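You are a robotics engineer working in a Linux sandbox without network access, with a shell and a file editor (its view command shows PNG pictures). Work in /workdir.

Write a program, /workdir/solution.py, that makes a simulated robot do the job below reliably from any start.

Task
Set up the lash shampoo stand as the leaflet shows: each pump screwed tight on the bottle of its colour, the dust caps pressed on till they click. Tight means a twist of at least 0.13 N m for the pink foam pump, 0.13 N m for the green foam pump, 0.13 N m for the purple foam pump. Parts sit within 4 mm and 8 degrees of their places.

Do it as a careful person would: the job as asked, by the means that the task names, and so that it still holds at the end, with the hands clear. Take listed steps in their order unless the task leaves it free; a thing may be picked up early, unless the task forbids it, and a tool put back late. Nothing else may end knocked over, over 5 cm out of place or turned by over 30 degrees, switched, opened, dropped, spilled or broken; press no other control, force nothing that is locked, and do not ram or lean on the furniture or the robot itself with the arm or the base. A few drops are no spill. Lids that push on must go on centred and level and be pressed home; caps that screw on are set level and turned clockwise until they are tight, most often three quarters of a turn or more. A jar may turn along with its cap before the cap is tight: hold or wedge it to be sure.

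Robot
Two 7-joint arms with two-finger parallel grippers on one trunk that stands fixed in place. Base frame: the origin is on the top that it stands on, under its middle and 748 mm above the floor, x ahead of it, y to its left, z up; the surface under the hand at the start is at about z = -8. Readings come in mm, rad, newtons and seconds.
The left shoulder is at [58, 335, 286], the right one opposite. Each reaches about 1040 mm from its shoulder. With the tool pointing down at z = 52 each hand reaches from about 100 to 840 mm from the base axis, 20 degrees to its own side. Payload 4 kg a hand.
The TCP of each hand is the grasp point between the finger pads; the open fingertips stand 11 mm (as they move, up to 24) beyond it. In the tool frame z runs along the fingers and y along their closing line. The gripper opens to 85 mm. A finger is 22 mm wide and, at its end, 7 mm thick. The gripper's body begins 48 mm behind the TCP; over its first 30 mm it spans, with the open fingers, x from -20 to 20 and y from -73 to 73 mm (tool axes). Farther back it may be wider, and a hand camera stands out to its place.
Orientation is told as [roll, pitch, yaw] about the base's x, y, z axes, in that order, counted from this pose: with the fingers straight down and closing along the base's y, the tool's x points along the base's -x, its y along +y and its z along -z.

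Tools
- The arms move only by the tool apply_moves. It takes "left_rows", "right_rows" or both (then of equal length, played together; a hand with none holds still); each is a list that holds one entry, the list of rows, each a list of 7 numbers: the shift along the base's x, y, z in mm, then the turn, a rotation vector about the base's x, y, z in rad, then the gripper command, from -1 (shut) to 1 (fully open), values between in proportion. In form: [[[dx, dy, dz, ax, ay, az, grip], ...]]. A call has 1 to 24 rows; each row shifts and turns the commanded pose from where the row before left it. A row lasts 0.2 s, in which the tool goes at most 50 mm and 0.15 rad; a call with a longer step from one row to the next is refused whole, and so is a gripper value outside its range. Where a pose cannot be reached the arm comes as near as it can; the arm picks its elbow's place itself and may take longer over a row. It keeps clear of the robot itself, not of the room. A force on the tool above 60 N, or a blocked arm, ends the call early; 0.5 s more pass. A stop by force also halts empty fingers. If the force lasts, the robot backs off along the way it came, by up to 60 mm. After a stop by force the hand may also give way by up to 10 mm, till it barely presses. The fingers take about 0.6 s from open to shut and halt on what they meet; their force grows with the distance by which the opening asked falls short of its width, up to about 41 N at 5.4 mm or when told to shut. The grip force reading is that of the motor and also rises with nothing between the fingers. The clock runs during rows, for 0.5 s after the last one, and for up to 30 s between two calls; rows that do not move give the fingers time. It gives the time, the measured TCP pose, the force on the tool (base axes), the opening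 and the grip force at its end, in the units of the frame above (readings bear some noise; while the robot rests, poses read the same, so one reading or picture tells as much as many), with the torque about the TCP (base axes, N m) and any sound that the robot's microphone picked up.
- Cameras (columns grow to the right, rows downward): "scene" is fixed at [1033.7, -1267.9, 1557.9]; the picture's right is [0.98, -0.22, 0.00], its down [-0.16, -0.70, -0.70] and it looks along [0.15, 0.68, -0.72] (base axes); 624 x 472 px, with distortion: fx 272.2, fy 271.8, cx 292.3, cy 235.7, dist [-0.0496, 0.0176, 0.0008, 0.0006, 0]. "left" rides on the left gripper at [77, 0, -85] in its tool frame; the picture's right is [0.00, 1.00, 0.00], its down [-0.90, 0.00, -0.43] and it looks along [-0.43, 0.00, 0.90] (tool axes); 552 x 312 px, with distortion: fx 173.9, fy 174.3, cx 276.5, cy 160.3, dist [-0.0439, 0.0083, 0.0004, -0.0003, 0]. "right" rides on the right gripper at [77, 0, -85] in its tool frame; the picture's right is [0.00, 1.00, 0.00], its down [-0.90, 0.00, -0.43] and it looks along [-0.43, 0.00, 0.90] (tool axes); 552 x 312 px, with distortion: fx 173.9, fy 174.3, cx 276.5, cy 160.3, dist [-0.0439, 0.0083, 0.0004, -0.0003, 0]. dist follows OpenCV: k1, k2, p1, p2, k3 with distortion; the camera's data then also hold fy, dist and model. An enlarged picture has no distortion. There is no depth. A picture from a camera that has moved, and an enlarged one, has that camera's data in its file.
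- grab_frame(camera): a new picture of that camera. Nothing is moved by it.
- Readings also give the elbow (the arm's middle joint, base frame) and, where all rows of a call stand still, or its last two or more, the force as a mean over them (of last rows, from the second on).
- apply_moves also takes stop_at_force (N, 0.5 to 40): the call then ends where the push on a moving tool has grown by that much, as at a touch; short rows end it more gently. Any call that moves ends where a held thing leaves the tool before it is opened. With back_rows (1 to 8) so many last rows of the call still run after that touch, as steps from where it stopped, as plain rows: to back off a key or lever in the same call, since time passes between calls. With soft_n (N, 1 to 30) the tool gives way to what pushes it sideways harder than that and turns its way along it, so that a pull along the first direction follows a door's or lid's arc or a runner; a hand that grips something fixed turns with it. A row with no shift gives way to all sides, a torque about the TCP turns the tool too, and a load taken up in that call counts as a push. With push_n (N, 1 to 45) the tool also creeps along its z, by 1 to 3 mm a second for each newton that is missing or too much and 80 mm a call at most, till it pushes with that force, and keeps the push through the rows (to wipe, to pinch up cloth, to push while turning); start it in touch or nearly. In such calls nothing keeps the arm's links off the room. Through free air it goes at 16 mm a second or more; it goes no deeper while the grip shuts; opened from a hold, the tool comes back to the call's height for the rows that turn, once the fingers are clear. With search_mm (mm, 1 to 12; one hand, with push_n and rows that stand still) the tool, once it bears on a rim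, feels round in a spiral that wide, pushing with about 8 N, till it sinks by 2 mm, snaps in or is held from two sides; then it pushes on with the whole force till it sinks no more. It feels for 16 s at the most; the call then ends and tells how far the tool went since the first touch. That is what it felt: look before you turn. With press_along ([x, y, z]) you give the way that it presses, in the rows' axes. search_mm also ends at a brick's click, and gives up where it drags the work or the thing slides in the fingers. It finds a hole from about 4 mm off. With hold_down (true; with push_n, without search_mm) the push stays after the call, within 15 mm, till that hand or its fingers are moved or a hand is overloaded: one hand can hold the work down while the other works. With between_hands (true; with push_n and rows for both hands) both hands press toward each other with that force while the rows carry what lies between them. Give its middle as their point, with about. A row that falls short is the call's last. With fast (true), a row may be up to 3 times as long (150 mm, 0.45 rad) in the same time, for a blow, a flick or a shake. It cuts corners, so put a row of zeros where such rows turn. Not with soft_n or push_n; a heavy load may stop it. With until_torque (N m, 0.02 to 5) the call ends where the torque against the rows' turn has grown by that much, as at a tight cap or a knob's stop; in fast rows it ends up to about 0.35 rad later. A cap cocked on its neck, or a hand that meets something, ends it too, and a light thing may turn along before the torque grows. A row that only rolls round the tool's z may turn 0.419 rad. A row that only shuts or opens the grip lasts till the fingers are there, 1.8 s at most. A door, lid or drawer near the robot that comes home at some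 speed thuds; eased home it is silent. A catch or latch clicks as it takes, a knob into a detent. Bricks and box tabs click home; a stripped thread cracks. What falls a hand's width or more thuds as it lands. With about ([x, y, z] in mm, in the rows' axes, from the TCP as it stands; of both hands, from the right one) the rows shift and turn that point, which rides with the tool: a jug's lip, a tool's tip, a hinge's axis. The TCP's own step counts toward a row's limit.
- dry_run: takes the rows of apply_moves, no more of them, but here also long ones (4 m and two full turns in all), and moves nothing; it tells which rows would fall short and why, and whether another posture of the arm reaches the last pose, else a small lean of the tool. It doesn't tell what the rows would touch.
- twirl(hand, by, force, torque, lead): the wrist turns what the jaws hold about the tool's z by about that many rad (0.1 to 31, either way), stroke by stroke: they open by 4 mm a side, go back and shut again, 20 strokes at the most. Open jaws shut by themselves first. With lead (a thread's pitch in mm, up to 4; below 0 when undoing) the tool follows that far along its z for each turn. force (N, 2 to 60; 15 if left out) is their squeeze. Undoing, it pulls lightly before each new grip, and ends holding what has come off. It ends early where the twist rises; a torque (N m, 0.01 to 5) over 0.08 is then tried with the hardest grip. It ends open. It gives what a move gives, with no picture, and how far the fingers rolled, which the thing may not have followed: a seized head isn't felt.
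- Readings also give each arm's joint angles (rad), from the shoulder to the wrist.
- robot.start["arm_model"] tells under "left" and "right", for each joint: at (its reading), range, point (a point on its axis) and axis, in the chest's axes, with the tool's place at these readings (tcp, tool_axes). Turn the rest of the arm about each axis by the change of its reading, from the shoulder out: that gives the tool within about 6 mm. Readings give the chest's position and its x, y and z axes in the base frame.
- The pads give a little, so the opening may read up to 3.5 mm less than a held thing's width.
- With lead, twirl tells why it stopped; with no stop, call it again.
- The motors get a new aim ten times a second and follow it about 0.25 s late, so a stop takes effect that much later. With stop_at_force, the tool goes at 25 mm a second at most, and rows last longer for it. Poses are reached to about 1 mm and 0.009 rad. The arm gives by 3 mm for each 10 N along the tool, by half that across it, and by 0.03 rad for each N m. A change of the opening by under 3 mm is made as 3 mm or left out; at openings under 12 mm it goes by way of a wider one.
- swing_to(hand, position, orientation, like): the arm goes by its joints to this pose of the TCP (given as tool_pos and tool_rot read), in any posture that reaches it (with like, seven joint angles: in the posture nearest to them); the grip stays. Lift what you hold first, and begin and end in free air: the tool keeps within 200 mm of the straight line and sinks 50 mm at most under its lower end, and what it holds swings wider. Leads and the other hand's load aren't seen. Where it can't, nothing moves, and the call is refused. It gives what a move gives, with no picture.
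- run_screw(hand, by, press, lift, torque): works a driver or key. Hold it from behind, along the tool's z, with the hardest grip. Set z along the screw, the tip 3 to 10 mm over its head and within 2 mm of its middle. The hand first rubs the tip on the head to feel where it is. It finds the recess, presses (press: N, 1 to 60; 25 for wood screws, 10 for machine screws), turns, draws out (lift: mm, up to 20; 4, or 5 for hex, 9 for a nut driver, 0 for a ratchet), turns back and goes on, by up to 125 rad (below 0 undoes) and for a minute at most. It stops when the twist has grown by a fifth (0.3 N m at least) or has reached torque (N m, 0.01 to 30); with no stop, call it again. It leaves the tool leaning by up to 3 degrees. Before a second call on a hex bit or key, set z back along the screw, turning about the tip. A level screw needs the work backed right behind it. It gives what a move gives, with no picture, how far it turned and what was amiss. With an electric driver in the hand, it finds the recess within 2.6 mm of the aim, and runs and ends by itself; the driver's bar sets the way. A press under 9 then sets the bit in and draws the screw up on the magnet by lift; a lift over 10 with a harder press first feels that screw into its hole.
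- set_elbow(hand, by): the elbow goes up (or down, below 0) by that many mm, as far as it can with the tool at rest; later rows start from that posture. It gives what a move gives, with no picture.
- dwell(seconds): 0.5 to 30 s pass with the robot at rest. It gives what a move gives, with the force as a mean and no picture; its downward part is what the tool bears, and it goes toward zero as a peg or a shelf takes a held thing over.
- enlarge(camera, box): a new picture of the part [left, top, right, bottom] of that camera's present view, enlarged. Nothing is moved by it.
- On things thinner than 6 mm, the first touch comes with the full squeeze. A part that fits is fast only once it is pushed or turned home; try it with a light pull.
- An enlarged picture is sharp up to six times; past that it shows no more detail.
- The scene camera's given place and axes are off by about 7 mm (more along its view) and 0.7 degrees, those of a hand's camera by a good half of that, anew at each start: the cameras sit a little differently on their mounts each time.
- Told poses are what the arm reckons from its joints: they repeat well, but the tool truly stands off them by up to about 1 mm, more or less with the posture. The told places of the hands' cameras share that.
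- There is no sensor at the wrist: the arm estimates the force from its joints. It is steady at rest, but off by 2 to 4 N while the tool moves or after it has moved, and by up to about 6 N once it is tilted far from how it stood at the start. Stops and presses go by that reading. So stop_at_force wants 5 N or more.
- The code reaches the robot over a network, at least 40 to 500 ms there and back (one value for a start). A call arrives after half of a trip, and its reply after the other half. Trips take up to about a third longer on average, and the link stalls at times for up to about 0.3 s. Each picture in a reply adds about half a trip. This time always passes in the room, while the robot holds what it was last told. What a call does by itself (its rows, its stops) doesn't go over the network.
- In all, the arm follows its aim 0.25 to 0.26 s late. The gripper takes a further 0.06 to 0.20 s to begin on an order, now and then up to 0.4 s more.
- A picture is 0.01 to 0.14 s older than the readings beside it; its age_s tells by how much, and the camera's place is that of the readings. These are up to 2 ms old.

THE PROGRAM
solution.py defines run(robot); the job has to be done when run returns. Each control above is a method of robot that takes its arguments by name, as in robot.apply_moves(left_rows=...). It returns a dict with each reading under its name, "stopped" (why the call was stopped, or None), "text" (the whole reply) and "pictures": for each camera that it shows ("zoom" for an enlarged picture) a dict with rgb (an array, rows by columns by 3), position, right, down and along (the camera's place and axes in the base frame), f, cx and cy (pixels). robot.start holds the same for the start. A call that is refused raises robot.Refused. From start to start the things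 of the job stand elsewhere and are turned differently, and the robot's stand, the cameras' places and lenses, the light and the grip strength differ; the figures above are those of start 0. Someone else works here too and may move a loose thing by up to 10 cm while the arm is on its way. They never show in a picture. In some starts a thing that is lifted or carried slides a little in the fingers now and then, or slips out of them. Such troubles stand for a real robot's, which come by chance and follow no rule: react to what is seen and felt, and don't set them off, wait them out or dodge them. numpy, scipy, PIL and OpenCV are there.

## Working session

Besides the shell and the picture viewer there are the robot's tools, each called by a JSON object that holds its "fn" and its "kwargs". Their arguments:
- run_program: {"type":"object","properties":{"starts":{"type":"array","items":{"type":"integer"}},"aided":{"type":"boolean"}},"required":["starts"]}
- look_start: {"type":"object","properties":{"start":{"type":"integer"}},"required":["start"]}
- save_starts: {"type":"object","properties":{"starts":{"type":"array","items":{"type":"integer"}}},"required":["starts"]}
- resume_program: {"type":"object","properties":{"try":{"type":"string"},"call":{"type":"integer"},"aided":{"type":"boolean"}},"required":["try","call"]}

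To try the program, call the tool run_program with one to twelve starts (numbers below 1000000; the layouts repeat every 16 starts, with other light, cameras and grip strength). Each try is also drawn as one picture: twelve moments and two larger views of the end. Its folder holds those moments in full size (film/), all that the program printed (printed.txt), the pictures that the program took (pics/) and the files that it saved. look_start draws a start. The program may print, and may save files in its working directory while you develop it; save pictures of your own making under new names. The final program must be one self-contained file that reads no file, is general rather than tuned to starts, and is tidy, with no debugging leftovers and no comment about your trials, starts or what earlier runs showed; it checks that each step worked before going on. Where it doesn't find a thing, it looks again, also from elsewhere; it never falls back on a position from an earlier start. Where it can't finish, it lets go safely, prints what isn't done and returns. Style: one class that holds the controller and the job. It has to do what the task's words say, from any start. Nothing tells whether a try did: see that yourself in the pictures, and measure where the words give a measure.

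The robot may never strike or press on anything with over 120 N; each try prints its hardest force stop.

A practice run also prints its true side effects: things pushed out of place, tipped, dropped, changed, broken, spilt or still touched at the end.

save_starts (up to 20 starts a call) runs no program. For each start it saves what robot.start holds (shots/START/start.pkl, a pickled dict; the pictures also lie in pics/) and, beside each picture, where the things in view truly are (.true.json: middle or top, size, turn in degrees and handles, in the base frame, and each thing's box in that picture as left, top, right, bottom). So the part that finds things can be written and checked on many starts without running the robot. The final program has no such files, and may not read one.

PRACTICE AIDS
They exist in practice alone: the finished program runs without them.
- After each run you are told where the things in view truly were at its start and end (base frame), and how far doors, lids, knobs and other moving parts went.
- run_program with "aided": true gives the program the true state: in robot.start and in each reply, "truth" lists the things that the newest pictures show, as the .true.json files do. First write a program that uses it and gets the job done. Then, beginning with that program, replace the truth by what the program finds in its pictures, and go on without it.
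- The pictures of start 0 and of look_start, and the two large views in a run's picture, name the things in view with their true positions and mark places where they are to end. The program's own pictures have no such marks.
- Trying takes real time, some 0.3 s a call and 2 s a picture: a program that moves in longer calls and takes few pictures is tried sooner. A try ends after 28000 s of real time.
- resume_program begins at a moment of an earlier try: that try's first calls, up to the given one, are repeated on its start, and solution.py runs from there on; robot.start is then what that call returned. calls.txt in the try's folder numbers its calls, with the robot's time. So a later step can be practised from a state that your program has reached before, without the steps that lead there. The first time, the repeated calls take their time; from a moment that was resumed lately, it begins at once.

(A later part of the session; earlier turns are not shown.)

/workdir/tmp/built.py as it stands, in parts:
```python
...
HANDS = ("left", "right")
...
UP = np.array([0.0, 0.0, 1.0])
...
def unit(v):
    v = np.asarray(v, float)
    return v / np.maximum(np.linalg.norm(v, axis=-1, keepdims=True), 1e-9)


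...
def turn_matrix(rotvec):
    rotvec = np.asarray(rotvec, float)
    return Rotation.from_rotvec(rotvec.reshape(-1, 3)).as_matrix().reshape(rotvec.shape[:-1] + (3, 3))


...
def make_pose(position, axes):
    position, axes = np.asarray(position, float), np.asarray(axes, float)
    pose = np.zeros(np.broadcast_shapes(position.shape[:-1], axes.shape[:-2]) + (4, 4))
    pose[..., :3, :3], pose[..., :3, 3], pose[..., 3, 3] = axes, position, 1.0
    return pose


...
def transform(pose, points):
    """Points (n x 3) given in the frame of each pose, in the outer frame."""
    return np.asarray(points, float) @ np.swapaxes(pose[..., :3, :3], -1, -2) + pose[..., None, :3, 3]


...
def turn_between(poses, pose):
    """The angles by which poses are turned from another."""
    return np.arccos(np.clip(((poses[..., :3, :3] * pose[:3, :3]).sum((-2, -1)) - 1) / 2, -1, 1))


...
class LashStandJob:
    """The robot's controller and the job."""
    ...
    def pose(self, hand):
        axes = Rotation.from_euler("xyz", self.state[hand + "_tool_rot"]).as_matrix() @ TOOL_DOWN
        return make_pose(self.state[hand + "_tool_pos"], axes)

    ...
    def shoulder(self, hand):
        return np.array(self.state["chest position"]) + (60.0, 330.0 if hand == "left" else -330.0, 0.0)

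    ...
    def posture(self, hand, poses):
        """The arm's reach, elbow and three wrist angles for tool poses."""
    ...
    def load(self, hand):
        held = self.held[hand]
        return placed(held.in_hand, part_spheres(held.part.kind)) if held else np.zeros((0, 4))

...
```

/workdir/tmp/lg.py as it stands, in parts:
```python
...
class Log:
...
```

```bash
cd /workdir; cat src/35_fit.py src/38_depth.py src/40_find.py; cat tmp/data.py tmp/ed.py
```

```text
    # ------------------------------------------------------------------ fitting shapes to pictures

    @staticmethod
    def middle(kind, pose):
        return transform(pose, [UP * 0.6 * SHAPES[kind][-1][1] if kind in SHAPES else fixed_edges(kind)[:, :3].mean(0)])[0]

    def hidden(self, eye, points, skip, spheres=()):
        """Whether a known thing, or one of the spheres, stands between the eye and each point."""
        way, length = unit(eye - points), norm(eye - points)
        spheres = np.vstack([np.reshape(spheres, (-1, 4))] + [
            placed(self.part_pose(part), part_spheres(part.kind)) for part in self.parts
            if part.foot is not None and not any(part is other for other in skip)
            and norm(part.foot - points.mean(0)) < 330])
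        along = way @ spheres[:, :3].T - (way * points).sum(1)[:, None]
        apart = (points ** 2).sum(1)[:, None] - 2 * points @ spheres[:, :3].T + (spheres[:, :3] ** 2).sum(1)
        blocked = (apart - np.maximum(along, 0) ** 2 < spheres[:, 3] ** 2).any(1)
        for pose, half in self.boxes(skip):
            start, step = (points - pose[:3, 3]) @ pose[:3, :3], way @ pose[:3, :3] + 1e-9
            ends = np.sort([(-half - start) / step, (half - start) / step], 0)
            blocked |= np.maximum(ends[0].max(1), 4) < np.minimum(ends[1].min(1), length)
        return blocked

    def visible_edges(self, view, kind, pose, skip):
        """Points and tangents, in the base frame, of the edges of a thing that should show in a picture."""
        eye = self.camera_pose(view)[:3, 3]
        edges = part_edges(kind, (eye - pose[:3, 3]) @ pose[:3, :3]) if kind in PROFILES else fixed_edges(kind)
        edges = np.hstack([transform(pose, edges[:, :3]), edges[:, 3:] @ pose[:3, :3].T])
        pixels = self.project(view, edges[:, :3])
        edges = edges[np.all((pixels > 4) & (pixels < np.array(view.rgb.shape[1::-1]) - 5), axis=1)]
        in_front = view.fingers if "load" in skip else np.vstack([view.fingers, view.load])
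        return edges[~self.hidden(eye, edges[:, :3], [kind, *skip], in_front)] if len(edges) else edges

    def probe(self, view, edges, offsets):
        """How clearly the picture shows each edge (0 to 1) when it is moved sideways by each offset."""
        points, tangents = edges[:, :3], edges[:, 3:]
        normals = unit(np.cross(points - self.camera_pose(view)[:3, 3], tangents))
        step = self.project(view, points + tangents) - self.project(view, points)
        angle = 2 * np.arctan2(step[:, 1:], step[:, :1])
        found = sample(view.edges, self.project(view, points[:, None] + offsets[:, None] * normals[:, None]))
        contrast = np.sqrt(np.maximum(found[..., 0] * np.cos(angle) + found[..., 1] * np.sin(angle), 0))
        pixel = norm(points[0] - self.camera_pose(view)[:3, 3]) / view.f
        peak = ndimage.maximum_filter1d(contrast, 2 * int(2 * pixel / (offsets[1] - offsets[0])) + 3, axis=1) + 1e-9
        return (contrast / peak) ** 4 * peak ** 2 / (peak ** 2 + (3 * view.noise) ** 2), normals

    def fit(self, kind, pose, views, freedom, skip=(), rounds=(1.0, 0.35, 0.15)):
        """Moves a thing till its edges lie on those in the pictures; returns its pose and how well they do.

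        The rows of 'freedom' are the shifts and turns by which it may be off."""
        middle, score, moved = self.middle(kind, pose), 0.0, np.zeros(len(freedom))
        for scale in rounds:
            seen = [(view, self.visible_edges(view, kind, pose, skip)) for view in views]
            seen = [(view, edges) for view, edges in seen if len(edges) > 5]
            if not seen:
                return pose, 0.0
            reach = max(2.5 * scale * (norm(freedom[:, :3]) + (40 if kind in SHAPES else 100) * norm(freedom[:, 3:])).max(), 4.0)
            offsets = np.linspace(-reach, reach, 81)
            table, normals = map(np.vstack, zip(*(self.probe(view, edges, offsets) for view, edges in seen)))
            table -= table.mean(1, keepdims=True)
            arms = np.vstack([edges[:, :3] for _, edges in seen]) - middle
            slopes = np.hstack([normals, np.cross(arms, normals)]) @ freedom.T * 40 / reach
            mean, spread = np.zeros(len(freedom)), scale ** 2 * np.eye(len(freedom))
            for blur in (3.0, 2.0, 1.2, 0.7, 0.4, 0.2):
                trials = self.random.multivariate_normal(mean, spread, 60 * len(freedom))
                columns = 40 + trials @ slopes.T
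                spots = np.dstack([columns, np.broadcast_to(np.arange(len(table)), columns.shape)])
                scores = sample(ndimage.gaussian_filter1d(table, blur, axis=1), spots).mean(1)
                best = trials[np.argsort(0.004 * scores.max() * norm(moved + trials) ** 2 - scores)[:8 * len(freedom)]]
                mean, spread = best.mean(0), 0.8 * np.atleast_2d(np.cov(best.T)) + 0.2 * spread
            pose, score = twisted(pose, mean @ freedom, middle), scores.max() * len(table) / (len(table) + 30)
            moved += mean
        return pose, score

    def edge_rays(self, view, pose):
        """The stand's edges in its own frame, and the rays in the camera's frame along which a picture shows them."""
        edges, offsets = self.visible_edges(view, "stand", pose, ()), np.linspace(-2, 2, 41)
        table, normals = self.probe(view, edges, offsets)
        best = table.argmax(1)
        clear = (table.max(1) > 0.5) & (np.abs(offsets[best]) < 1.9)
        found = edges[:, :3] + offsets[best, None] * normals
        edges = np.hstack([edges[:, :3] - pose[:3, 3], edges[:, 3:]]).reshape(-1, 3) @ pose[:3, :3]
        return edges.reshape(-1, 6)[clear], unit(transform(np.linalg.inv(self.camera_pose(view)), found))[clear]

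    def calibrate(self, views):
        """Finds the stand's pose, and how each hand camera sits on its mount, from pictures of the stand."""
        for size in (5.0, 1.0):
            matches, guess = [], self.fixed["stand"]
            for view in views:
                pose, score = self.fit("stand", guess, [view], np.diag([size] * 3 + [size / 250] * 3))
                if score > 0.3:
                    matches.append((view, *self.edge_rays(view, pose)))

            def unpack(x):
                errors = {hand: twisted(np.eye(4), x[k:k + 6] * ((1,) * 3 + (0.003,) * 3), np.zeros(3))
                          for hand, k in zip(HANDS, (0, 6))}
                return errors, twisted(guess, np.r_[x[12:15], 0, 0, x[15] * 0.01], guess[:3, 3])

            def misses(x):
                errors, stand = unpack(x)
                result = [x[:12] * 0.15]
                for view, edges, rays in matches:
                    camera = np.linalg.inv(stand) @ view.told @ errors[view.hand]
                    across = unit(np.cross(rays @ camera[:3, :3].T, edges[:, 3:]))
                    result.append(((edges[:, :3] - camera[:3, 3]) * across).sum(1))
                return np.concatenate(result)

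            solution = least_squares(misses, np.zeros(16), loss="soft_l1", f_scale=0.5)
            self.camera_error, self.fixed["stand"] = unpack(solution.x)
        self.table = self.fixed["stand"][2, 3] - STAND_SIZE[2]

    # ------------------------------------------------------------------ obstacles

    def depth_view(self, pair):
        """Depths along the view, where there is enough to see, from two pictures side by side."""
        first, second = (self.camera_pose(view) for view in pair)
        right = unit(second[:3, 3] - first[:3, 3])
        down = unit(np.cross(first[:3, 2], right))
        axes = np.stack([right, down, np.cross(right, down)], 1)
        view = Record(**vars(pair[0]))
        view.told = make_pose(first[:3, 3], axes) @ np.linalg.inv(self.camera_error[view.hand])
        rays = self.rays(view, np.dstack(np.meshgrid(np.arange(-64.0, 552), np.arange(312.0))))
        pixels = [self.project(each, pose[:3, 3] + rays) for each, pose in zip(pair, (first, second))]
        images = [sample(cv2.GaussianBlur(each.rgb, (0, 0), 0.7), where) for each, where in zip(pair, pixels)]
        matcher = cv2.StereoSGBM_create(0, 64, 5, P1=150, P2=1500, disp12MaxDiff=1, preFilterCap=31, uniquenessRatio=15,
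                                        speckleWindowSize=60, speckleRange=1, mode=cv2.STEREO_SGBM_MODE_HH)
        shift = matcher.compute(*images)[:, 64:] / 16
        edges = sample(view.edges, pixels[0][:, 64:])
        usable = (shift > 4) & (norm(edges) - edges[..., 0] > 2 * (4 * view.noise) ** 2)
        usable &= cv2.erode(sample(view.clear, pixels[0][:, 64:]), np.ones((7, 7))) > 0.9
        view.depth = np.where(usable, view.f * norm(second[:3, 3] - first[:3, 3]) / np.maximum(shift, 1), 0).astype(np.float32)
        return view

    def obstacle_points(self, pairs):
        """Points above the table on which two places of the camera agree."""
        views = [self.depth_view(pair) for pair in pairs]
        clouds = []
        for view in views:
            rows, columns = np.nonzero(view.depth)
            local = np.column_stack([(np.stack([columns, rows], 1) - view.centre) / view.f, np.ones(len(rows))])
            clouds.append(transform(self.camera_pose(view), local * view.depth[rows, columns, None]))
        points = np.vstack(clouds)
        points = points[(points[:, 2] > self.table + 35) & (points[:, 2] < SAFE_HEIGHT - 30) & (norm(points[:, :2]) < 1300)]
        agree, deny = np.zeros(len(points)), np.zeros(len(points))
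        for view in views:
            columns, rows = np.rint(np.clip(self.project(view, points), -1, 600)).astype(int).T
            seen = np.flatnonzero((columns >= 0) & (columns < 552) & (rows >= 0) & (rows < 312))
            depth = (points[seen] - view.told[:3, 3]) @ view.told[:3, 2]
            found = view.depth[rows[seen], columns[seen]]
            miss = (found - depth) / (6 + (depth / 130) ** 2)
            agree[seen] += (found > 0) & (np.abs(miss) < 1)
            deny[seen] += miss > 3
        return points[(agree >= 2) & (agree > 2 * deny)]

    def map_obstacles(self, points):
        """Makes a field of distances to what stands high on the table and has no shape of its own here."""
        self.field = None
        points = points[(points[:, 2] > self.table + 55) & (self.gaps(points) > 28)]
        for name, size in (("stand", STAND_SIZE[:2] + 40), ("pump tray", TRAY_SIZE), ("bottle tray", TRAY_SIZE)):
            if name in self.fixed:
                points = points[(np.abs(transform(np.linalg.inv(self.fixed[name]), points)[:, :2]) > size / 2).any(1)]
        origin, cell, shape = np.array([-100.0, -800.0, self.table]), 8.0, (170, 230)
        cells = np.rint((points - origin) / cell).astype(int)
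        cells = cells[((cells[:, :2] >= 0) & (cells[:, :2] < shape)).all(1)]
        heights, counts = np.zeros(shape), np.zeros(shape)
        np.maximum.at(heights, tuple(cells[:, :2].T), cells[:, 2] + 1)
        np.add.at(counts, tuple(cells[:, :2].T), 1)
        heights = ndimage.grey_closing(heights * (ndimage.uniform_filter(counts, 3) > 0.7), 9)
        distance = ndimage.distance_transform_edt(np.arange(52) >= heights[..., None], cell) - cell / 2
        if heights.any():
            self.field = Record(origin=origin, cell=cell, distance=distance.astype(np.float32))

    # ------------------------------------------------------------------ finding things

    def overhead(self, views, z, colours=False):
        """A map of the edges, or the colours, that the pictures agree on in the level plane at z."""
        grid = np.dstack([*np.meshgrid(MAP_X, MAP_Y), np.full((len(MAP_Y), len(MAP_X)), z)])
        total, weights = np.zeros(grid.shape[:2] + (3 if colours else 2,), np.float32), np.zeros(grid.shape[:2], np.float32)
        for view in views:
            rows, columns = np.nonzero(sample(view.clear, self.project(view, grid[::8, ::8])))
            if len(rows) == 0:
                continue
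            window = tuple(slice(max(8 * k.min() - 8, 0), 8 * k.max() + 8) for k in (rows, columns))
            pixels = self.project(view, grid[window])
            weight = sample(view.clear, pixels) * unit(view.told[:3, 3] - grid[window])[..., 2] ** 3
            if colours:
                layers = sample(view.colours, pixels)
            else:
                layers = edge_map(sample(view.rgb, pixels))
                layers /= cv2.dilate(norm(layers), np.ones((5, 5)))[..., None] + (3 * view.noise) ** 2
                layers -= cv2.GaussianBlur(layers, (0, 0), 4)
            total[window] += weight[..., None] * layers
            weights[window] += weight
        return total / (weights[..., None] + 0.6)

    def sweep(self, views, edges, yaws, count, blur=0.5):
        """The level poses on the table at which the pictures show a set of edges best."""
        reach = int(norm(edges[:, :2]).max() / MAP_CELL) + 2
        scores = np.zeros((len(yaws), len(MAP_Y), len(MAP_X)), np.float32)
        for height in np.unique(edges[:, 2]):
            layers = cv2.split(cv2.GaussianBlur(self.overhead(views, self.table + height), (0, 0), blur))
            level = edges[edges[:, 2] == height]
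            for score, yaw in zip(scores, yaws):
                cells = np.rint(level[:, :3] @ yaw_matrix(yaw).T / MAP_CELL).astype(int) + reach
                angle = 2 * (np.arctan2(level[:, 4], level[:, 3]) + yaw)
                for layer, weights in zip(layers, (np.cos(angle), np.sin(angle))):
                    kernel = np.zeros((2 * reach + 1,) * 2, np.float32)
                    np.add.at(kernel, (cells[:, 1], cells[:, 0]), weights / len(edges))
                    score += cv2.filter2D(layer, -1, kernel, borderType=cv2.BORDER_CONSTANT)
        return [make_pose([MAP_X[column], MAP_Y[row], self.table], yaw_matrix(yaws[scores[:, row, column].argmax()]))
                for row, column in peaks(scores.max(0), 20, count)]

    def best_views(self, views, point, count):
        """The pictures that show a point largest."""
        seen = [view for view in views if sample(view.clear, self.project(view, point[None, None]))[0, 0] > 0.5]
        return sorted(seen, key=lambda view: norm(view.told[:3, 3] - point) / view.f)[:count]

    def best_fit(self, kind, guesses, views, freedom, skip=()):
        """The best fit, as pose and score, that any of several guesses leads to."""
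        def fitted(guess, rounds):
            chosen = self.best_views(views, self.middle(kind, guess), 6 if kind in SHAPES else 12)
            return self.fit(kind, guess, chosen, freedom(guess) if callable(freedom) else freedom, skip, rounds)

        rough = sorted((fitted(guess, (1.0,)) for guess in guesses), key=lambda result: -result[1])
        return max((fitted(pose, (0.5, 0.2)) for pose, _ in rough[:3]), key=lambda result: result[1], default=(None, 0.0))

    def find_stand(self, views, table):
        """The stand's pose and its score, if the table's top is at about this height."""
        rise = UP * (table + STAND_SIZE[2] - self.table)
        guesses = self.sweep(views, fixed_edges("stand") + np.r_[rise, 0, 0, 0], np.radians(np.arange(0, 360, 5)), 2, 1.5)
        return self.best_fit("stand", [shifted(guess, rise) for guess in guesses], views, level_freedom(4, 4, 0.04))

    def find_trays(self, views):
        """Finds the two trays, and the rack and the brush sockets on them."""
        trays = []
        for place in self.sweep(views, rectangle(0, 0, TRAY_RIM, TRAY_SIZE), np.radians(np.arange(0, 180, 3)), 12, 1.2):
            if len(trays) < 2 and all(norm(place[:3, 3] - other[:3, 3]) > TRAY_SIZE[0] - 10 for other in trays):
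                trays.append(self.best_fit("tray", [place], views, level_freedom(3, 0, 0.025))[0])
        for kind, name in (("rack", "pump tray"), ("sockets", "bottle tray")):
            guesses = [tray @ make_pose(np.zeros(3), yaw_matrix(turn)) for tray in trays for turn in (0, np.pi)]
            if guesses:
                self.fixed[kind] = self.best_fit(kind, guesses, views, level_freedom(1.5, 0, 0.005))[0]
                trays.sort(key=lambda tray: norm(tray[:3, 3] - self.fixed[kind][:3, 3]))
                self.fixed[name] = trays.pop(0)

    def find_leaflet(self, points, views):
        """Finds the leaflet as the sloping plane that holds most points at most heights."""
        points = np.unique(np.rint((points - UP * self.table) / 6), axis=0) * 6
        layers = (points[:, 2] // 24).astype(int)

        def support(yaw):
            offsets = points @ heading(yaw + np.pi / 2) - points[:, 2] / np.tan(LEAFLET_SLOPE)
            counts = np.histogram2d(offsets, layers, (np.arange(-1300, 1301, 4), np.arange(15)))[0]
            totals = np.sqrt(ndimage.uniform_filter1d(counts, 4, axis=0).clip(0)).sum(1)
            return totals.max(), yaw, totals.argmax() * 4 - 1300, offsets

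        _, yaw, offset, offsets = max(map(support, np.radians(np.arange(0, 360, 1.5))), key=lambda found: found[0])
        along = points[np.abs(offsets - offset) < 10] @ heading(yaw)
        along = along[np.abs(along - np.median(along)) < 280]
        guess = make_pose(heading(yaw) * np.percentile(along, (1, 99)).mean() + heading(yaw + np.pi / 2) * offset
                          + UP * self.table, yaw_matrix(yaw))
        fits = [self.fit("leaflet", shifted(guess, aside * guess[:3, 0]), views, level_freedom(10, 0.5, 0.03))
                for aside in range(-90, 91, 30)]
        self.fixed["leaflet"] = max(fits, key=lambda result: result[1])[0]

    def spots(self, part, views, rest):
        """Points at which the pictures hint at a part that rests in a certain way, with a heading if they tell one."""
        station, height, rise = rest
        if part.colour:
            layer = self.overhead(views, self.table + height, colours=True)[..., COLOURS.index(part.colour)]
            layer = cv2.GaussianBlur(layer, (0, 0), 3) - 1.6 * cv2.GaussianBlur(layer, (0, 0), 25) - 0.04
            return [(np.array([MAP_X[column], MAP_Y[row], self.table + height]), None) for row, column in peaks(layer, 25, 6)]
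        if rise == 1:
            edges = ring(0, 0, height, np.interp(station, *np.array(PROFILES[part.kind]).T[:2]))
            return [(pose[:3, 3] + UP * height, None) for pose in self.sweep(views, edges, [0.0], 30)]
        edges = part_edges(part.kind, np.array([400.0, 0.0, station]))[:, [2, 1, 0, 5, 4, 3]]
        edges = (edges - (station, 0, 0, 0, 0, 0)) * (np.sqrt(1 - rise ** 2), 1, 0, 1, 1, 0) + (0, 0, height, 0, 0, 0)
        return [(pose[:3, 3] + UP * height, np.arctan2(pose[1, 0], pose[0, 0]))
                for pose in self.sweep(views, edges, np.radians(np.arange(0, 360, 7.5)), 30)]

    @staticmethod
    def looseness(pose, size, may_lean=False):
        """The shifts and turns by which a part that rests on the table may be off."""
        if abs(pose[2, 2]) > 0.9999 and not may_lean:
            return level_freedom(size, 0.6 * size)
        return np.vstack([level_freedom(size, 0.6 * size), np.hstack([np.zeros((2, 3)), pose[:3, :2].T * 0.03 * size])])

    def colour_share(self, part, pose, views):
        """One where the pictures show a part's colour at a pose, else less."""
        if part.colour is None:
            return 1.0
        points = transform(pose, np.vstack([ring(0, 0, station, 12)[:, :3] for station in (73, 82)]))
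        shares = [sample(view.colours, self.project(view, points[None]))[0, :, COLOURS.index(part.colour)].mean() for view in views]
        return min(0.3 + 4 * max(shares, default=0.0), 1.0)

    def is_other(self, part, point):
        """Whether a point that was spotted lies within some other part, but for the pump under a cap."""
        pumps = [other for other in self.parts if part.kind == "cap" and other.kind == "pump" and other.fast]
        return self.gaps(point, [part, "floor", *pumps, *self.fixed]) < 1

    def search(self, part, views, rests):
        """Poses, with scores and the best first, at which the pictures may show a part."""
        found = []
        for rest in rests:
            station, height, rise = rest
            spots = [spot for spot in self.spots(part, views, rest) if self.gaps(spot[0] - UP * 12 * (height < 40 and rise == 1), self.parts) > -3
                     and not self.is_other(part, spot[0])]
            for point, yaw in spots[:4 if part.colour else 12]:
                yaws = [0.0] if abs(rise) == 1 else np.radians(np.arange(0, 360, 24)) if yaw is None else (yaw, yaw + np.pi)
                axes = heading(np.array(yaws)) * np.sqrt(1 - rise ** 2) + UP * rise
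                guesses = [make_pose(point - station * axis, axis_frame(axis)) for axis in axes]
                pose, score = self.best_fit(part.kind, guesses, views, lambda pose: self.looseness(pose, 4), [part])
                found.append((pose, score * self.colour_share(part, pose, self.best_views(views, point, 6))))
                if part.colour and found[-1][1] > 2 * SEEN:
                    return found[-1:]
        return sorted(found, key=lambda result: -result[1])

import sys,json,pickle,time,glob,os
sys.path.insert(0,'/workdir')
FILES=[f for f in sorted(os.listdir('/workdir/src')) if f[0].isdigit()]
open('/workdir/tmp/built.py','w').write(''.join(open('/workdir/src/'+f).read() for f in FILES))
exec(compile(open('/workdir/tmp/built.py').read(),'/workdir/tmp/built.py','exec'))
exec('class LashStandJob(LashStandJob):\n'+open('/workdir/src/dev_truth.py').read())
from mont import mont
np.set_printoptions(precision=2,suppress=True,linewidth=200)
def load(path):
    D=pickle.load(open(path if path.endswith('.pkl') else f'/workdir/runs/{path}/data.pkl','rb'))
    for v in D['wide']+D['close']+D['stand']+[v for p in D['parts'] for v in p[3]]: v.rgb=cv2.imdecode(v.rgb,1); job(D).prepare(v)
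    return D
bgr=lambda v:np.ascontiguousarray(v.rgb[...,::-1])

RUNS=['026_start0']+[f'027_start{i}' for i in range(17,29)]
def job(D):
    return LashStandJob(Record(start=dict(D['start'])))
def draw(j,v,kind,pose,skip=(),im=None,z=1):
    im=cv2.resize(bgr(v),None,fx=z,fy=z,interpolation=cv2.INTER_CUBIC) if im is None else im
    e=j.visible_edges(v,kind,pose,skip)
    for p in j.project(v,e[:,:3]): cv2.circle(im,tuple(np.rint(((p+.5)*z-.5)*16).astype(int)),10,(0,255,255),-1,cv2.LINE_AA,4)
    return im
RUNS2=[f'028_start{i}' for i in (45,62,47,32,33,36,37,40,42)]
def sub(f,a,b,n=1):
    s=open('/workdir/src/'+f).read(); assert s.count(a)>=1,(f,a); assert n==0 or s.count(a)==1,('many',f,a); open('/workdir/src/'+f,'w').write(s.replace(a,b))
def func(f,name,new):
    """replace a method or function by name"""
    import re
    s=open('/workdir/src/'+f).read()
    m=re.search(r'^( *)(@[\w.]+\n *)?def '+name+r'\(',s,re.M); assert m,name
    ind=m.group(1); body=s.index('\n',m.end())
    e=re.search(r'\n\n+(?= {0,%d}[^ \n])|\n*\Z'%len(ind),s[body:])
    open('/workdir/src/'+f,'w').write(s[:m.start()]+new.strip('\n')+s[body+e.start():] if new else s[:m.start()]+s[body+e.end():])
```

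View /workdir/start0/pics/000_scene.png

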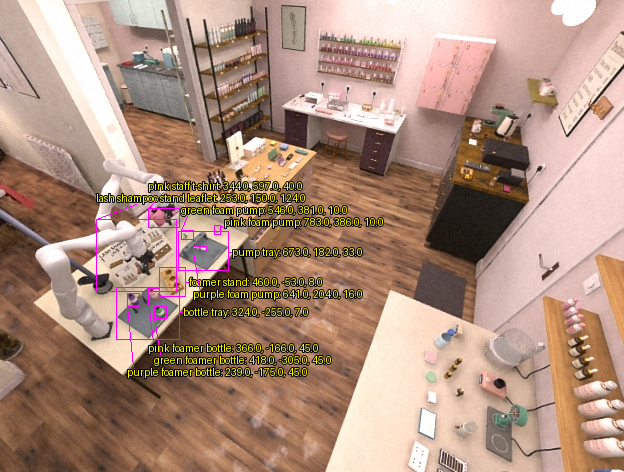

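```bash
cd /workdir; ls runs/030_start51; head -c 1500 runs/030_start51/calls.txt; python3 - <<'E'
import pickle,numpy as np,glob
np.set_printoptions(precision=3,suppress=True,linewidth=200)
f=sorted(glob.glob('shots/*/start.pkl'))
print(len(f))
s=pickle.load(open(f[0],'rb'))
for h in ('left','right'):
    m=s['arm_model'][h]
    print(h, type(m), m.keys() if isinstance(m,dict) else '')
    for k,v in m.items():
        if k=='joints':
            for j in v: print('  ',j)
        else: print(k,v)
E
```

```text
calls.txt
film
film.png
log.pkl
pics
printed.txt
solution.py
1 0.9 s apply_moves
2 2.2 s apply_moves
3 3.3 s apply_moves
4 3.7 s dry_run
5 7.6 s apply_moves
6 8.0 s dry_run
7 9.9 s apply_moves
8 10.3 s enlarge
9 11.0 s enlarge
10 11.6 s dry_run
11 12.9 s apply_moves
12 13.3 s enlarge
13 13.8 s enlarge
14 14.4 s dry_run
15 16.8 s apply_moves
16 17.1 s enlarge
17 17.7 s enlarge
18 18.3 s dry_run
19 19.6 s apply_moves
20 20.0 s enlarge
21 20.6 s enlarge
22 21.2 s dry_run
23 23.5 s apply_moves
24 23.9 s enlarge
25 24.5 s enlarge
26 25.1 s dry_run
27 26.4 s apply_moves
28 26.8 s enlarge
29 27.4 s enlarge
30 28.0 s dry_run
31 30.1 s apply_moves
32 30.4 s enlarge
33 31.1 s enlarge
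34 31.6 s dry_run
35 32.9 s apply_moves
36 33.3 s enlarge
37 34.0 s enlarge
38 34.6 s dry_run
39 37.0 s apply_moves
40 37.4 s enlarge
41 38.0 s enlarge
42 38.6 s dry_run
43 40.7 s apply_moves
44 41.0 s enlarge
45 41.6 s enlarge
46 42.2 s dry_run
47 45.4 s apply_moves
48 45.8 s enlarge
49 46.4 s enlarge
50 47.0 s dry_run
51 48.3 s apply_moves
52 48.7 s enlarge
53 49.3 s enlarge
54 49.9 s dry_run
55 52.4 s apply_moves
56 52.8 s enlarge
57 53.4 s enlarge
58 54.0 s dry_run
59 55.5 s apply_moves
60 55.9 s enlarge
61 56.5 s enlarge
62 57.1 s dry_run
63 59.5 s apply_moves
64 59.9 s enlarge
65 60.5 s enlarge
66 61.1 s dry_run
67 62.4 s apply_moves
68 62.8 s enlarge
69 63.4 s enlarge
70 64.7 s apply_moves
71 65.1 s dry_run
72 69.0 s apply_moves
73 69.4 s dry_run
74 72.7 s apply_moves
75 73.0 s enlarge
76 73.7 s enlarge
77 74.3 s dry_run
78 75.5 s apply_moves
79 76.0 s enlarg23
left <class 'dict'> dict_keys(['at', 'range', 'point', 'axis', 'slides', 'tcp', 'tool_axes'])
at [-0.48346, 0.59027, -1.06168, 1.44391, 0.51574, 1.40726, 2.55307]
range [[-3.05433, 3.05433], [-2.19911, 2.19911], [-3.05433, 3.05433], [0.03491, 2.53073], [-3.05433, 3.05433], [-2.04204, 2.04204], [-3.05433, 3.05433]]
point [[60.0, 330.0, -128.3], [57.5, 334.8, 0.0], [158.2, 394.8, 174.8], [259.2, 444.4, 352.7], [427.6, 325.4, 321.7], [514.4, 267.2, 304.3], [514.3, 267.3, 136.8]]
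axis [[0.0, 0.0, -1.0], [-0.4649, 0.8854, 0.0], [0.4927, 0.2587, 0.8308], [0.4158, 0.7687, -0.486], [0.8206, -0.5474, -0.1639], [0.555, 0.8318, 0.0007], [-0.0005, 0.0012, -1.0]]
slides [False, False, False, False, False, False, False]
tcp [514.2, 267.4, -5.2]
tool_axes [[-1.0, -0.0001, 0.0005], [-0.0001, 1.0, 0.0012], [-0.0005, 0.0012, -1.0]]
right <class 'dict'> dict_keys(['at', 'range', 'point', 'axis', 'slides', 'tcp', 'tool_axes'])
at [-0.12863, 0.34959, -0.77946, 1.5591, 0.24906, 1.33483, 2.46283]
range [[-3.05433, 3.05433], [-2.19911, 2.19911], [-3.05433, 3.05433], [0.03491, 2.53073], [-3.05433, 3.05433], [-2.04204, 2.04204], [-3.05433, 3.05433]]
point [[60.0, -330.0, -128.3], [59.3, -335.3, 0.0], [129.9, -350.9, 197.7], [197.8, -355.1, 396.9], [352.0, -222.8, 350.0], [432.0, -157.9, 325.3], [432.0, -157.5, 157.9]]
axis [[0.0, 0.0, 1.0], [0.1283, 0.9917, 0.0], [-0.3396, 0.0439, -0.9395], [-0.5637, 0.7902, 0.2407], [-0.7569, -0.6108, 0.2325], [-0.6278, 0.7784, 0.001], [-0.0004, -0.0016, 1.0]]
slides [False, False, False, False, False, False, False]
tcp [432.0, -157.3, 15.8]
tool_axes [[-1.0, 0.0001, -0.0004], [0.0001, 1.0, 0.0016], [0.0004, 0.0016, -1.0]]
```

```bash
cd /workdir; cat > tmp/t_elbow.py <<'E'
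exec(open('/workdir/tmp/lg.py').read())
for run in sys.argv[1:]:
    L=Log(run); last={}
    print(run)
    for tag,n,d in L.ev:
        st=d['state']['state']
        j=LashStandJob.__new__(LashStandJob); j.state=st
        for h in HANDS:
            q=np.array(st[h+'_joint angles'])
            if h in last and np.abs(q-last[h]).max()<0.9: continue
            last[h]=q
            p=j.pose(h); a=j.posture(h,p)
            line=unit(a.wrist-j.shoulder(h)); left=unit(np.cross(UP,line)); up=np.cross(line,left); e=np.array(st[h+'_elbow'])-j.shoulder(h)
            print(n,tag[:5],h[0],p[:3,3].round(),'q',q,'swivel %.0f'%np.degrees(np.arctan2(e@left,e@up)),'model %.2f %.2f %.2f'%(a.twist,a.bend,a.roll))
E
python3 tmp/t_elbow.py 030_start55 | head -70
```

```text
030_start55
0 attem l [387. 559. 309.] q [-0.27  0.23  0.44  1.61 -0.1   1.33 -2.41] swivel -6 model 0.26 1.36 -2.80
0 attem r [371.  65. 266.] q [ 0.92  0.49  0.04  1.34 -0.02  1.31  2.25] swivel -0 model -0.30 1.34 -2.00
177 searc l [568. 408. 166.] q [ 2.01 -0.73  2.21  1.86  0.01  0.55 -2.74] swivel 33 model -0.44 0.60 -2.38
177 searc r [ 329. -520.  361.] q [ 0.38  0.03  1.05  1.67 -0.03  1.46  2.22] swivel 2 model -0.21 1.49 -1.89
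185 recog l [597. 181. 146.] q [ 2.79 -1.45  1.45  0.88  0.95  1.85  1.76] swivel 95 model -0.15 1.63 2.30
188 confi l [525. 112. 128.] q [ 2.93 -0.99  1.93  1.56  0.96  1.28 -0.62] swivel 54 model 0.39 1.00 -0.23
246 recog l [330. 520. 360.] q [ 1.47 -0.77  1.11  1.67  0.7   1.81  1.23] swivel 71 model 0.21 1.48 1.88
246 recog r [599. -92. 185.] q [ 0.73  0.82  0.69  1.14 -0.5   1.34  1.3 ] swivel 28 model -0.33 1.29 -0.77
249 dry r [ 330. -520.  361.] q [ 0.31  0.04  0.98  1.66 -0.04  1.46  2.22] swivel 3 model -0.21 1.49 -1.88
270 confi l [539.  63. 361.] q [ 3.06 -0.92  1.58  0.9   0.86  1.87 -2.04] swivel 73 model 0.10 1.68 -1.65
311 recog l [331. 520. 360.] q [ 1.55 -0.86  1.04  1.67  0.76  1.89  1.12] swivel 80 model 0.22 1.48 1.87
311 recog r [600. -91. 186.] q [ 0.73  0.82  0.67  1.13 -0.48  1.34  1.28] swivel 27 model -0.34 1.30 -0.76
314 dry r [ 328. -521.  361.] q [ 0.3   0.03  0.97  1.67 -0.03  1.46  2.22] swivel 2 model -0.21 1.49 -1.89
335 confi l [508.  77. 361.] q [ 3.06 -0.86  1.57  1.06  0.93  1.89 -0.4 ] swivel 69 model 0.27 1.64 -0.01
374 recog l [330. 520. 360.] q [ 1.48 -0.79  1.1   1.67  0.71  1.82  1.21] swivel 73 model 0.21 1.48 1.88
374 recog r [599. -92. 187.] q [ 0.73  0.82  0.7   1.13 -0.5   1.35  1.3 ] swivel 28 model -0.33 1.30 -0.77
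377 dry r [ 330. -520.  359.] q [ 0.33  0.04  0.99  1.67 -0.04  1.46  2.21] swivel 3 model -0.21 1.48 -1.88
390 confi l [508.  80. 360.] q [ 3.06 -0.86  1.58  1.06  0.92  1.9   0.7 ] swivel 69 model 0.27 1.65 1.09
415 recog l [594. 125. 162.] q [ 2.55 -1.17  1.76  1.5   0.69  1.01 -0.68] swivel 68 model -0.34 0.91 0.07
453 hold l [673. 352. 111.] q [ 2.45 -1.23  1.76  1.29  1.1   1.31  0.51] swivel 71 model 0.18 0.97 1.02
489 dry l [571. -21. 180.] q [ 3.05 -1.11  1.77  1.25  0.93  1.28 -1.08] swivel 66 model 0.08 1.04 -0.59
501 recog l [329. 521. 359.] q [ 1.54 -0.86  1.04  1.67  0.75  1.89  1.14] swivel 80 model 0.21 1.48 1.89
501 recog r [599. -91. 185.] q [ 0.71  0.81  0.64  1.14 -0.46  1.32  1.28] swivel 26 model -0.33 1.29 -0.77
504 dry r [ 330. -521.  361.] q [ 0.27  0.03  0.94  1.66 -0.03  1.46  2.21] swivel 2 model -0.22 1.49 -1.88
517 confi l [510.  72. 360.] q [ 3.06 -0.68  1.68  1.35  1.02  1.67 -1.56] swivel 52 model 0.59 1.40 -1.30
556 recog l [330. 520. 360.] q [ 1.54 -0.85  1.05  1.67  0.75  1.89  1.14] swivel 79 model 0.22 1.49 1.88
556 recog r [597. -92. 186.] q [ 0.71  0.81  0.63  1.14 -0.45  1.32  1.27] swivel 25 model -0.33 1.30 -0.77
559 dry r [ 330. -519.  361.] q [ 0.28  0.03  0.95  1.66 -0.03  1.46  2.21] swivel 2 model -0.21 1.49 -1.88
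569 confi l [587. -77. 126.] q [ 1.14  1.13  0.9   0.86 -0.39  1.32  1.78] swivel -45 model 0.76 1.41 1.26
580 hold l [605. 331. 113.] q [ 0.52  0.64  0.56  1.86 -0.19  0.37  2.66] swivel -18 model 1.11 0.68 1.55
596 recog l [641. 392. 171.] q [-0.02  1.04  0.93  1.05 -1.19  1.81 -1.99] swivel -44 model -0.25 1.39 -2.44
603 recog l [568. 420. 141.] q [0.01 0.65 0.02 1.55 0.35 0.97 2.59] swivel 1 model 0.70 1.11 2.31
607 confi l [581. 453.  85.] q [-0.05  1.19  0.58  0.75 -0.44  1.79  0.24] swivel -29 model 0.29 1.76 -0.13
635 recog l [546. 553. 111.] q [-0.7   0.99 -0.02  1.08 -0.44  1.48  1.51] swivel 3 model -0.16 1.43 1.33
638 confi l [617. 458.  82.] q [-0.05  1.29  0.43  0.47 -0.18  1.89  0.22] swivel -19 model 0.47 1.92 0.02
651 hold l [538. 328. 194.] q [-0.94  0.98 -0.46  1.77 -0.99  1.21  2.56] swivel 23 model -1.02 1.24 2.58
667 attem l [543. 360. 197.] q [-0.14  1.04  0.29  0.78 -0.47  2.05 -3.07] swivel -12 model -0.06 1.98 2.95
686 hold l [637. 239.  84.] q [ 0.84  1.08  1.24  1.55 -1.1   1.08 -2.96] swivel -58 model 0.67 0.80 2.04
724 recog l [330. 519. 360.] q [ 0.39  0.84  2.17  1.67 -0.71  1.93 -3.06] swivel -81 model 0.21 1.48 1.88
724 recog r [619. 185. 125.] q [ 0.89  1.06  0.48  0.79 -0.5   1.07  0.87] swivel 22 model -0.37 1.05 -0.50
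741 hold r [543. 301. 203.] q [ 1.    1.02  0.76  1.   -1.46  1.15 -1.65] swivel 35 model 0.38 0.73 2.04
754 dry r [ 328. -521.  360.] q [ 0.35  0.03  1.02  1.67 -0.02  1.45  2.22] swivel 2 model -0.22 1.48 -1.88
792 recog r [548. 215. 176.] q [ 0.85  0.9   0.46  1.1  -1.02  1.04  1.6 ] swivel 19 model 0.18 0.81 -1.18
796 dry r [ 331. -520.  361.] q [ 0.34  0.04  1.01  1.67 -0.04  1.46  2.23] swivel 3 model -0.21 1.48 -1.88
914 recog r [549. 213. 174.] q [ 0.85  0.9   0.46  1.11 -1.02  1.04  1.61] swivel 19 model 0.19 0.81 -1.19
918 dry r [ 331. -521.  361.] q [ 0.34  0.04  1.02  1.66 -0.04  1.46  2.23] swivel 3 model -0.21 1.49 -1.88
```

```bash
cd /workdir; cp -r src tmp/src_030; cat > tmp/arm.py <<'E'
class Arm:
    def __init__(s,model,chest): s.m=model; s.chest=chest
    def links(s,hand,angles):
        model,chest=s.m[hand],s.chest
        moved=np.broadcast_to(chest,angles.shape[:-1]+(4,4))
        points,axes=[],[]
        for k,(point,axis) in enumerate(zip(np.array(model['point']),unit(model['axis']))):
            points.append(transform(moved,[point])[...,0,:]); axes.append(moved[...,:3,:3]@axis)
            turn=turn_matrix(np.multiply.outer(angles[...,k]-model['at'][k],axis))
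            moved=moved@make_pose(point-turn@point,turn)
        return np.stack(points,-2),np.stack(axes,-2),moved@make_pose(model['tcp'],np.transpose(model['tool_axes']))
E
cat > tmp/t_fk.py <<'E'
exec(open('/workdir/tmp/lg.py').read()); exec(open('/workdir/tmp/arm.py').read())
for f in sorted(glob.glob('shots/*/start.pkl')):
    s=pickle.load(open(f,'rb')); print(f,np.array(s['left_joint angles']),np.array(s['right_joint angles']),s['chest position'], np.round(s['left_tool_pos']),np.round(s['right_tool_pos']))
L=Log('030_start59')
for f in sorted(glob.glob('shots/*/start.pkl'))[:3]:
  s=pickle.load(open(f,'rb'))
  A=Arm(s['arm_model'],make_pose(s['chest position'],np.transpose(s['chest axes'])))
  for h in HANDS:
    E=[]
    for tag,n,d in L.ev:
        st=d['state']['state']; j=LashStandJob.__new__(LashStandJob); j.state=st
        T=A.links(h,np.array(st[h+'_joint angles']))[2]; E.append([*(T[:3,3]-j.pose(h)[:3,3]),turn_between(T,j.pose(h))*100])
    E=np.array(E); print(h,E.mean(0),np.abs(E).max(0))
E
python3 tmp/t_fk.py
```

```text
shots/0/start.pkl [-0.48  0.59 -1.06  1.44  0.52  1.41  2.55] [-0.13  0.35 -0.78  1.56  0.25  1.33  2.46] [-0.2, 0.1, 285.8] [514. 267. 281.] [ 432. -157.  302.]
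shots/1/start.pkl [-0.19  0.23 -0.67  1.61  0.14  1.35  2.64] [-0.21  0.36 -0.83  1.69  0.28  1.22  2.46] [-0.1, -0.0, 285.8] [414. 200. 320.] [ 425. -177.  265.]
shots/10/start.pkl [ 0.02  0.42 -0.68  1.57  0.27  1.26  2.4 ] [-0.09  0.3  -0.7   1.48  0.19  1.44  2.53] [0.0, 0.0, 285.8] [442. 127. 267.] [ 430. -163.  339.]
shots/11/start.pkl [-0.37  0.44 -0.88  1.46  0.34  1.4   2.62] [-0.25  0.35 -0.85  1.7   0.28  1.22  2.48] [-0.0, 0.0, 285.8] [488. 240. 307.] [ 421. -183.  265.]
shots/13/start.pkl [-0.37  0.43 -0.89  1.42  0.34  1.45  2.63] [-0.03  0.35 -0.64  1.62  0.22  1.24  2.48] [0.0, -0.0, 285.7] [488. 240. 324.] [ 434. -154.  272.]
shots/15/start.pkl [ 0.06  0.26  0.65  1.62 -0.16  1.32 -2.53] [ 0.82  0.35  0.02  1.32 -0.01  1.47  2.35] [-0.1, -0.2, 285.8] [424. 500. 303.] [376.  -2. 340.]
shots/16/start.pkl [-0.59  0.47 -1.18  1.42  0.43  1.53  2.58] [-0.41  0.58 -1.11  1.46  0.52  1.42  2.43] [-0.1, -0.2, 285.9] [472. 269. 343.] [ 497. -221.  286.]
shots/17/start.pkl [-0.41  0.57 -1.13  1.41  0.51  1.48  2.44] [-0.02  0.34 -0.68  1.43  0.21  1.45  2.48] [0.0, -0.1, 285.8] [497. 221. 309.] [ 437. -142.  337.]
shots/2/start.pkl [ 0.01  0.38 -0.68  1.51  0.24  1.34  2.43] [-0.1   0.33 -0.74  1.51  0.23  1.39  2.48] [0.0, 0.1, 285.8] [441. 131. 297.] [ 433. -156.  321.]
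shots/20/start.pkl [-0.93  0.63 -1.59  1.64  0.64  1.52  2.44] [ 0.7   0.31 -0.09  1.43  0.03  1.4   2.36] [-0.1, -0.3, 285.7] [434. 327. 308.] [375. -28. 325.]
shots/23/start.pkl [-0.01  0.43  0.67  1.51 -0.27  1.29 -2.44] [ 0.29  0.52  0.9   1.47 -0.41  1.35 -2.52] [0.0, 0.1, 285.9] [473. 528. 271.] [ 520. -449.  266.]
shots/28/start.pkl [-0.01  0.4  -0.75  1.42  0.27  1.43  2.4 ] [-0.33  0.48 -0.86  1.5   0.37  1.33  2.57] [0.1, -0.1, 285.5] [443. 123. 322.] [ 493. -228.  279.]
shots/3/start.pkl [-0.32  0.29 -0.86  1.7   0.24  1.25  2.54] [-0.09  0.31 -0.69  1.54  0.2   1.36  2.52] [0.1, 0.0, 285.8] [414. 200. 284.] [ 430. -163.  314.]
shots/30/start.pkl [ 0.07  0.28 -0.5   1.47  0.14  1.43  2.57] [-0.52  0.57 -1.18  1.53  0.54  1.4   2.45] [0.1, 0.0, 285.8] [432. 155. 337.] [ 484. -247.  281.]
shots/31/start.pkl [ 1.97 -0.64  1.43  1.82  0.64  1.46  2.48] [ 0.8   0.36 -0.01  1.41  0.    1.37  2.33] [0.1, -0.1, 285.9] [410. 357. 285.] [376.   1. 306.]
shots/4/start.pkl [-0.58  0.53 -0.99  1.48  0.45  1.37  2.71] [ 0.89  0.22  0.25  1.49 -0.06  1.44  2.5 ] [0.0, -0.1, 285.8] [507. 317. 283.] [370. -70. 343.]
shots/44/start.pkl [-0.07  0.3  -0.68  1.46  0.19  1.45  2.53] [-0.5   0.55 -1.15  1.49  0.5   1.42  2.48] [-0.1, -0.1, 285.8] [431. 161. 342.] [ 486. -243.  296.]
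shots/46/start.pkl [-0.31  0.49 -0.83  1.54  0.37  1.27  2.57] [-0.42  0.54 -1.08  1.44  0.47  1.45  2.48] [0.0, 0.1, 285.9] [493. 228. 260.] [ 493. -229.  304.]
shots/5/start.pkl [ 0.66  0.43  1.08  1.73 -0.4   1.22 -2.62] [ 0.34  0.47 -0.38  1.45  0.18  1.26  2.4 ] [0.1, 0.0, 285.7] [467. 366. 247.] [455. -65. 256.]
shots/6/start.pkl [-0.62  0.45 -1.38  1.64  0.44  1.42  2.34] [-0.31  0.33 -0.96  1.53  0.27  1.42  2.48] [0.0, 0.0, 285.9] [408. 213. 315.] [ 423. -180.  331.]
shots/7/start.pkl [-0.04  0.22  0.56  1.72 -0.12  1.24 -2.51] [ 0.17  0.45  0.68  1.38 -0.28  1.41 -2.63] [0.1, -0.1, 285.9] [398. 511. 284.] [ 519. -451.  300.]
shots/8/start.pkl [-0.4   0.36 -1.06  1.61  0.32  1.36  2.44] [-0.35  0.45 -0.84  1.51  0.34  1.34  2.62] [-0.1, 0.0, 285.6] [419. 190. 308.] [ 487. -240.  286.]
shots/9/start.pkl [ 0.37  0.5   0.71  1.47 -0.33  1.29 -2.77] [ 0.13  0.39 -0.57  1.42  0.21  1.39  2.43] [-0.1, 0.3, 285.8] [539. 365. 256.] [ 447. -108.  310.]
left [-0.13  0.02  0.16  0.1 ] [0.82 1.22 0.89 0.32]
right [-0.33  0.15 -0.02  0.09] [0.81 1.22 0.79 0.35]
left [-0.12 -0.07  0.05  0.1 ] [0.86 1.15 1.02 0.3 ]
right [-0.26 -0.01 -0.06  0.  ] [0.78 1.07 0.7  0.05]
left [ 0.04 -0.08  0.09  0.06] [1.03 1.23 0.95 0.28]
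right [-0.16  0.06 -0.06  0.17] [0.77 1.19 0.78 0.39]
```

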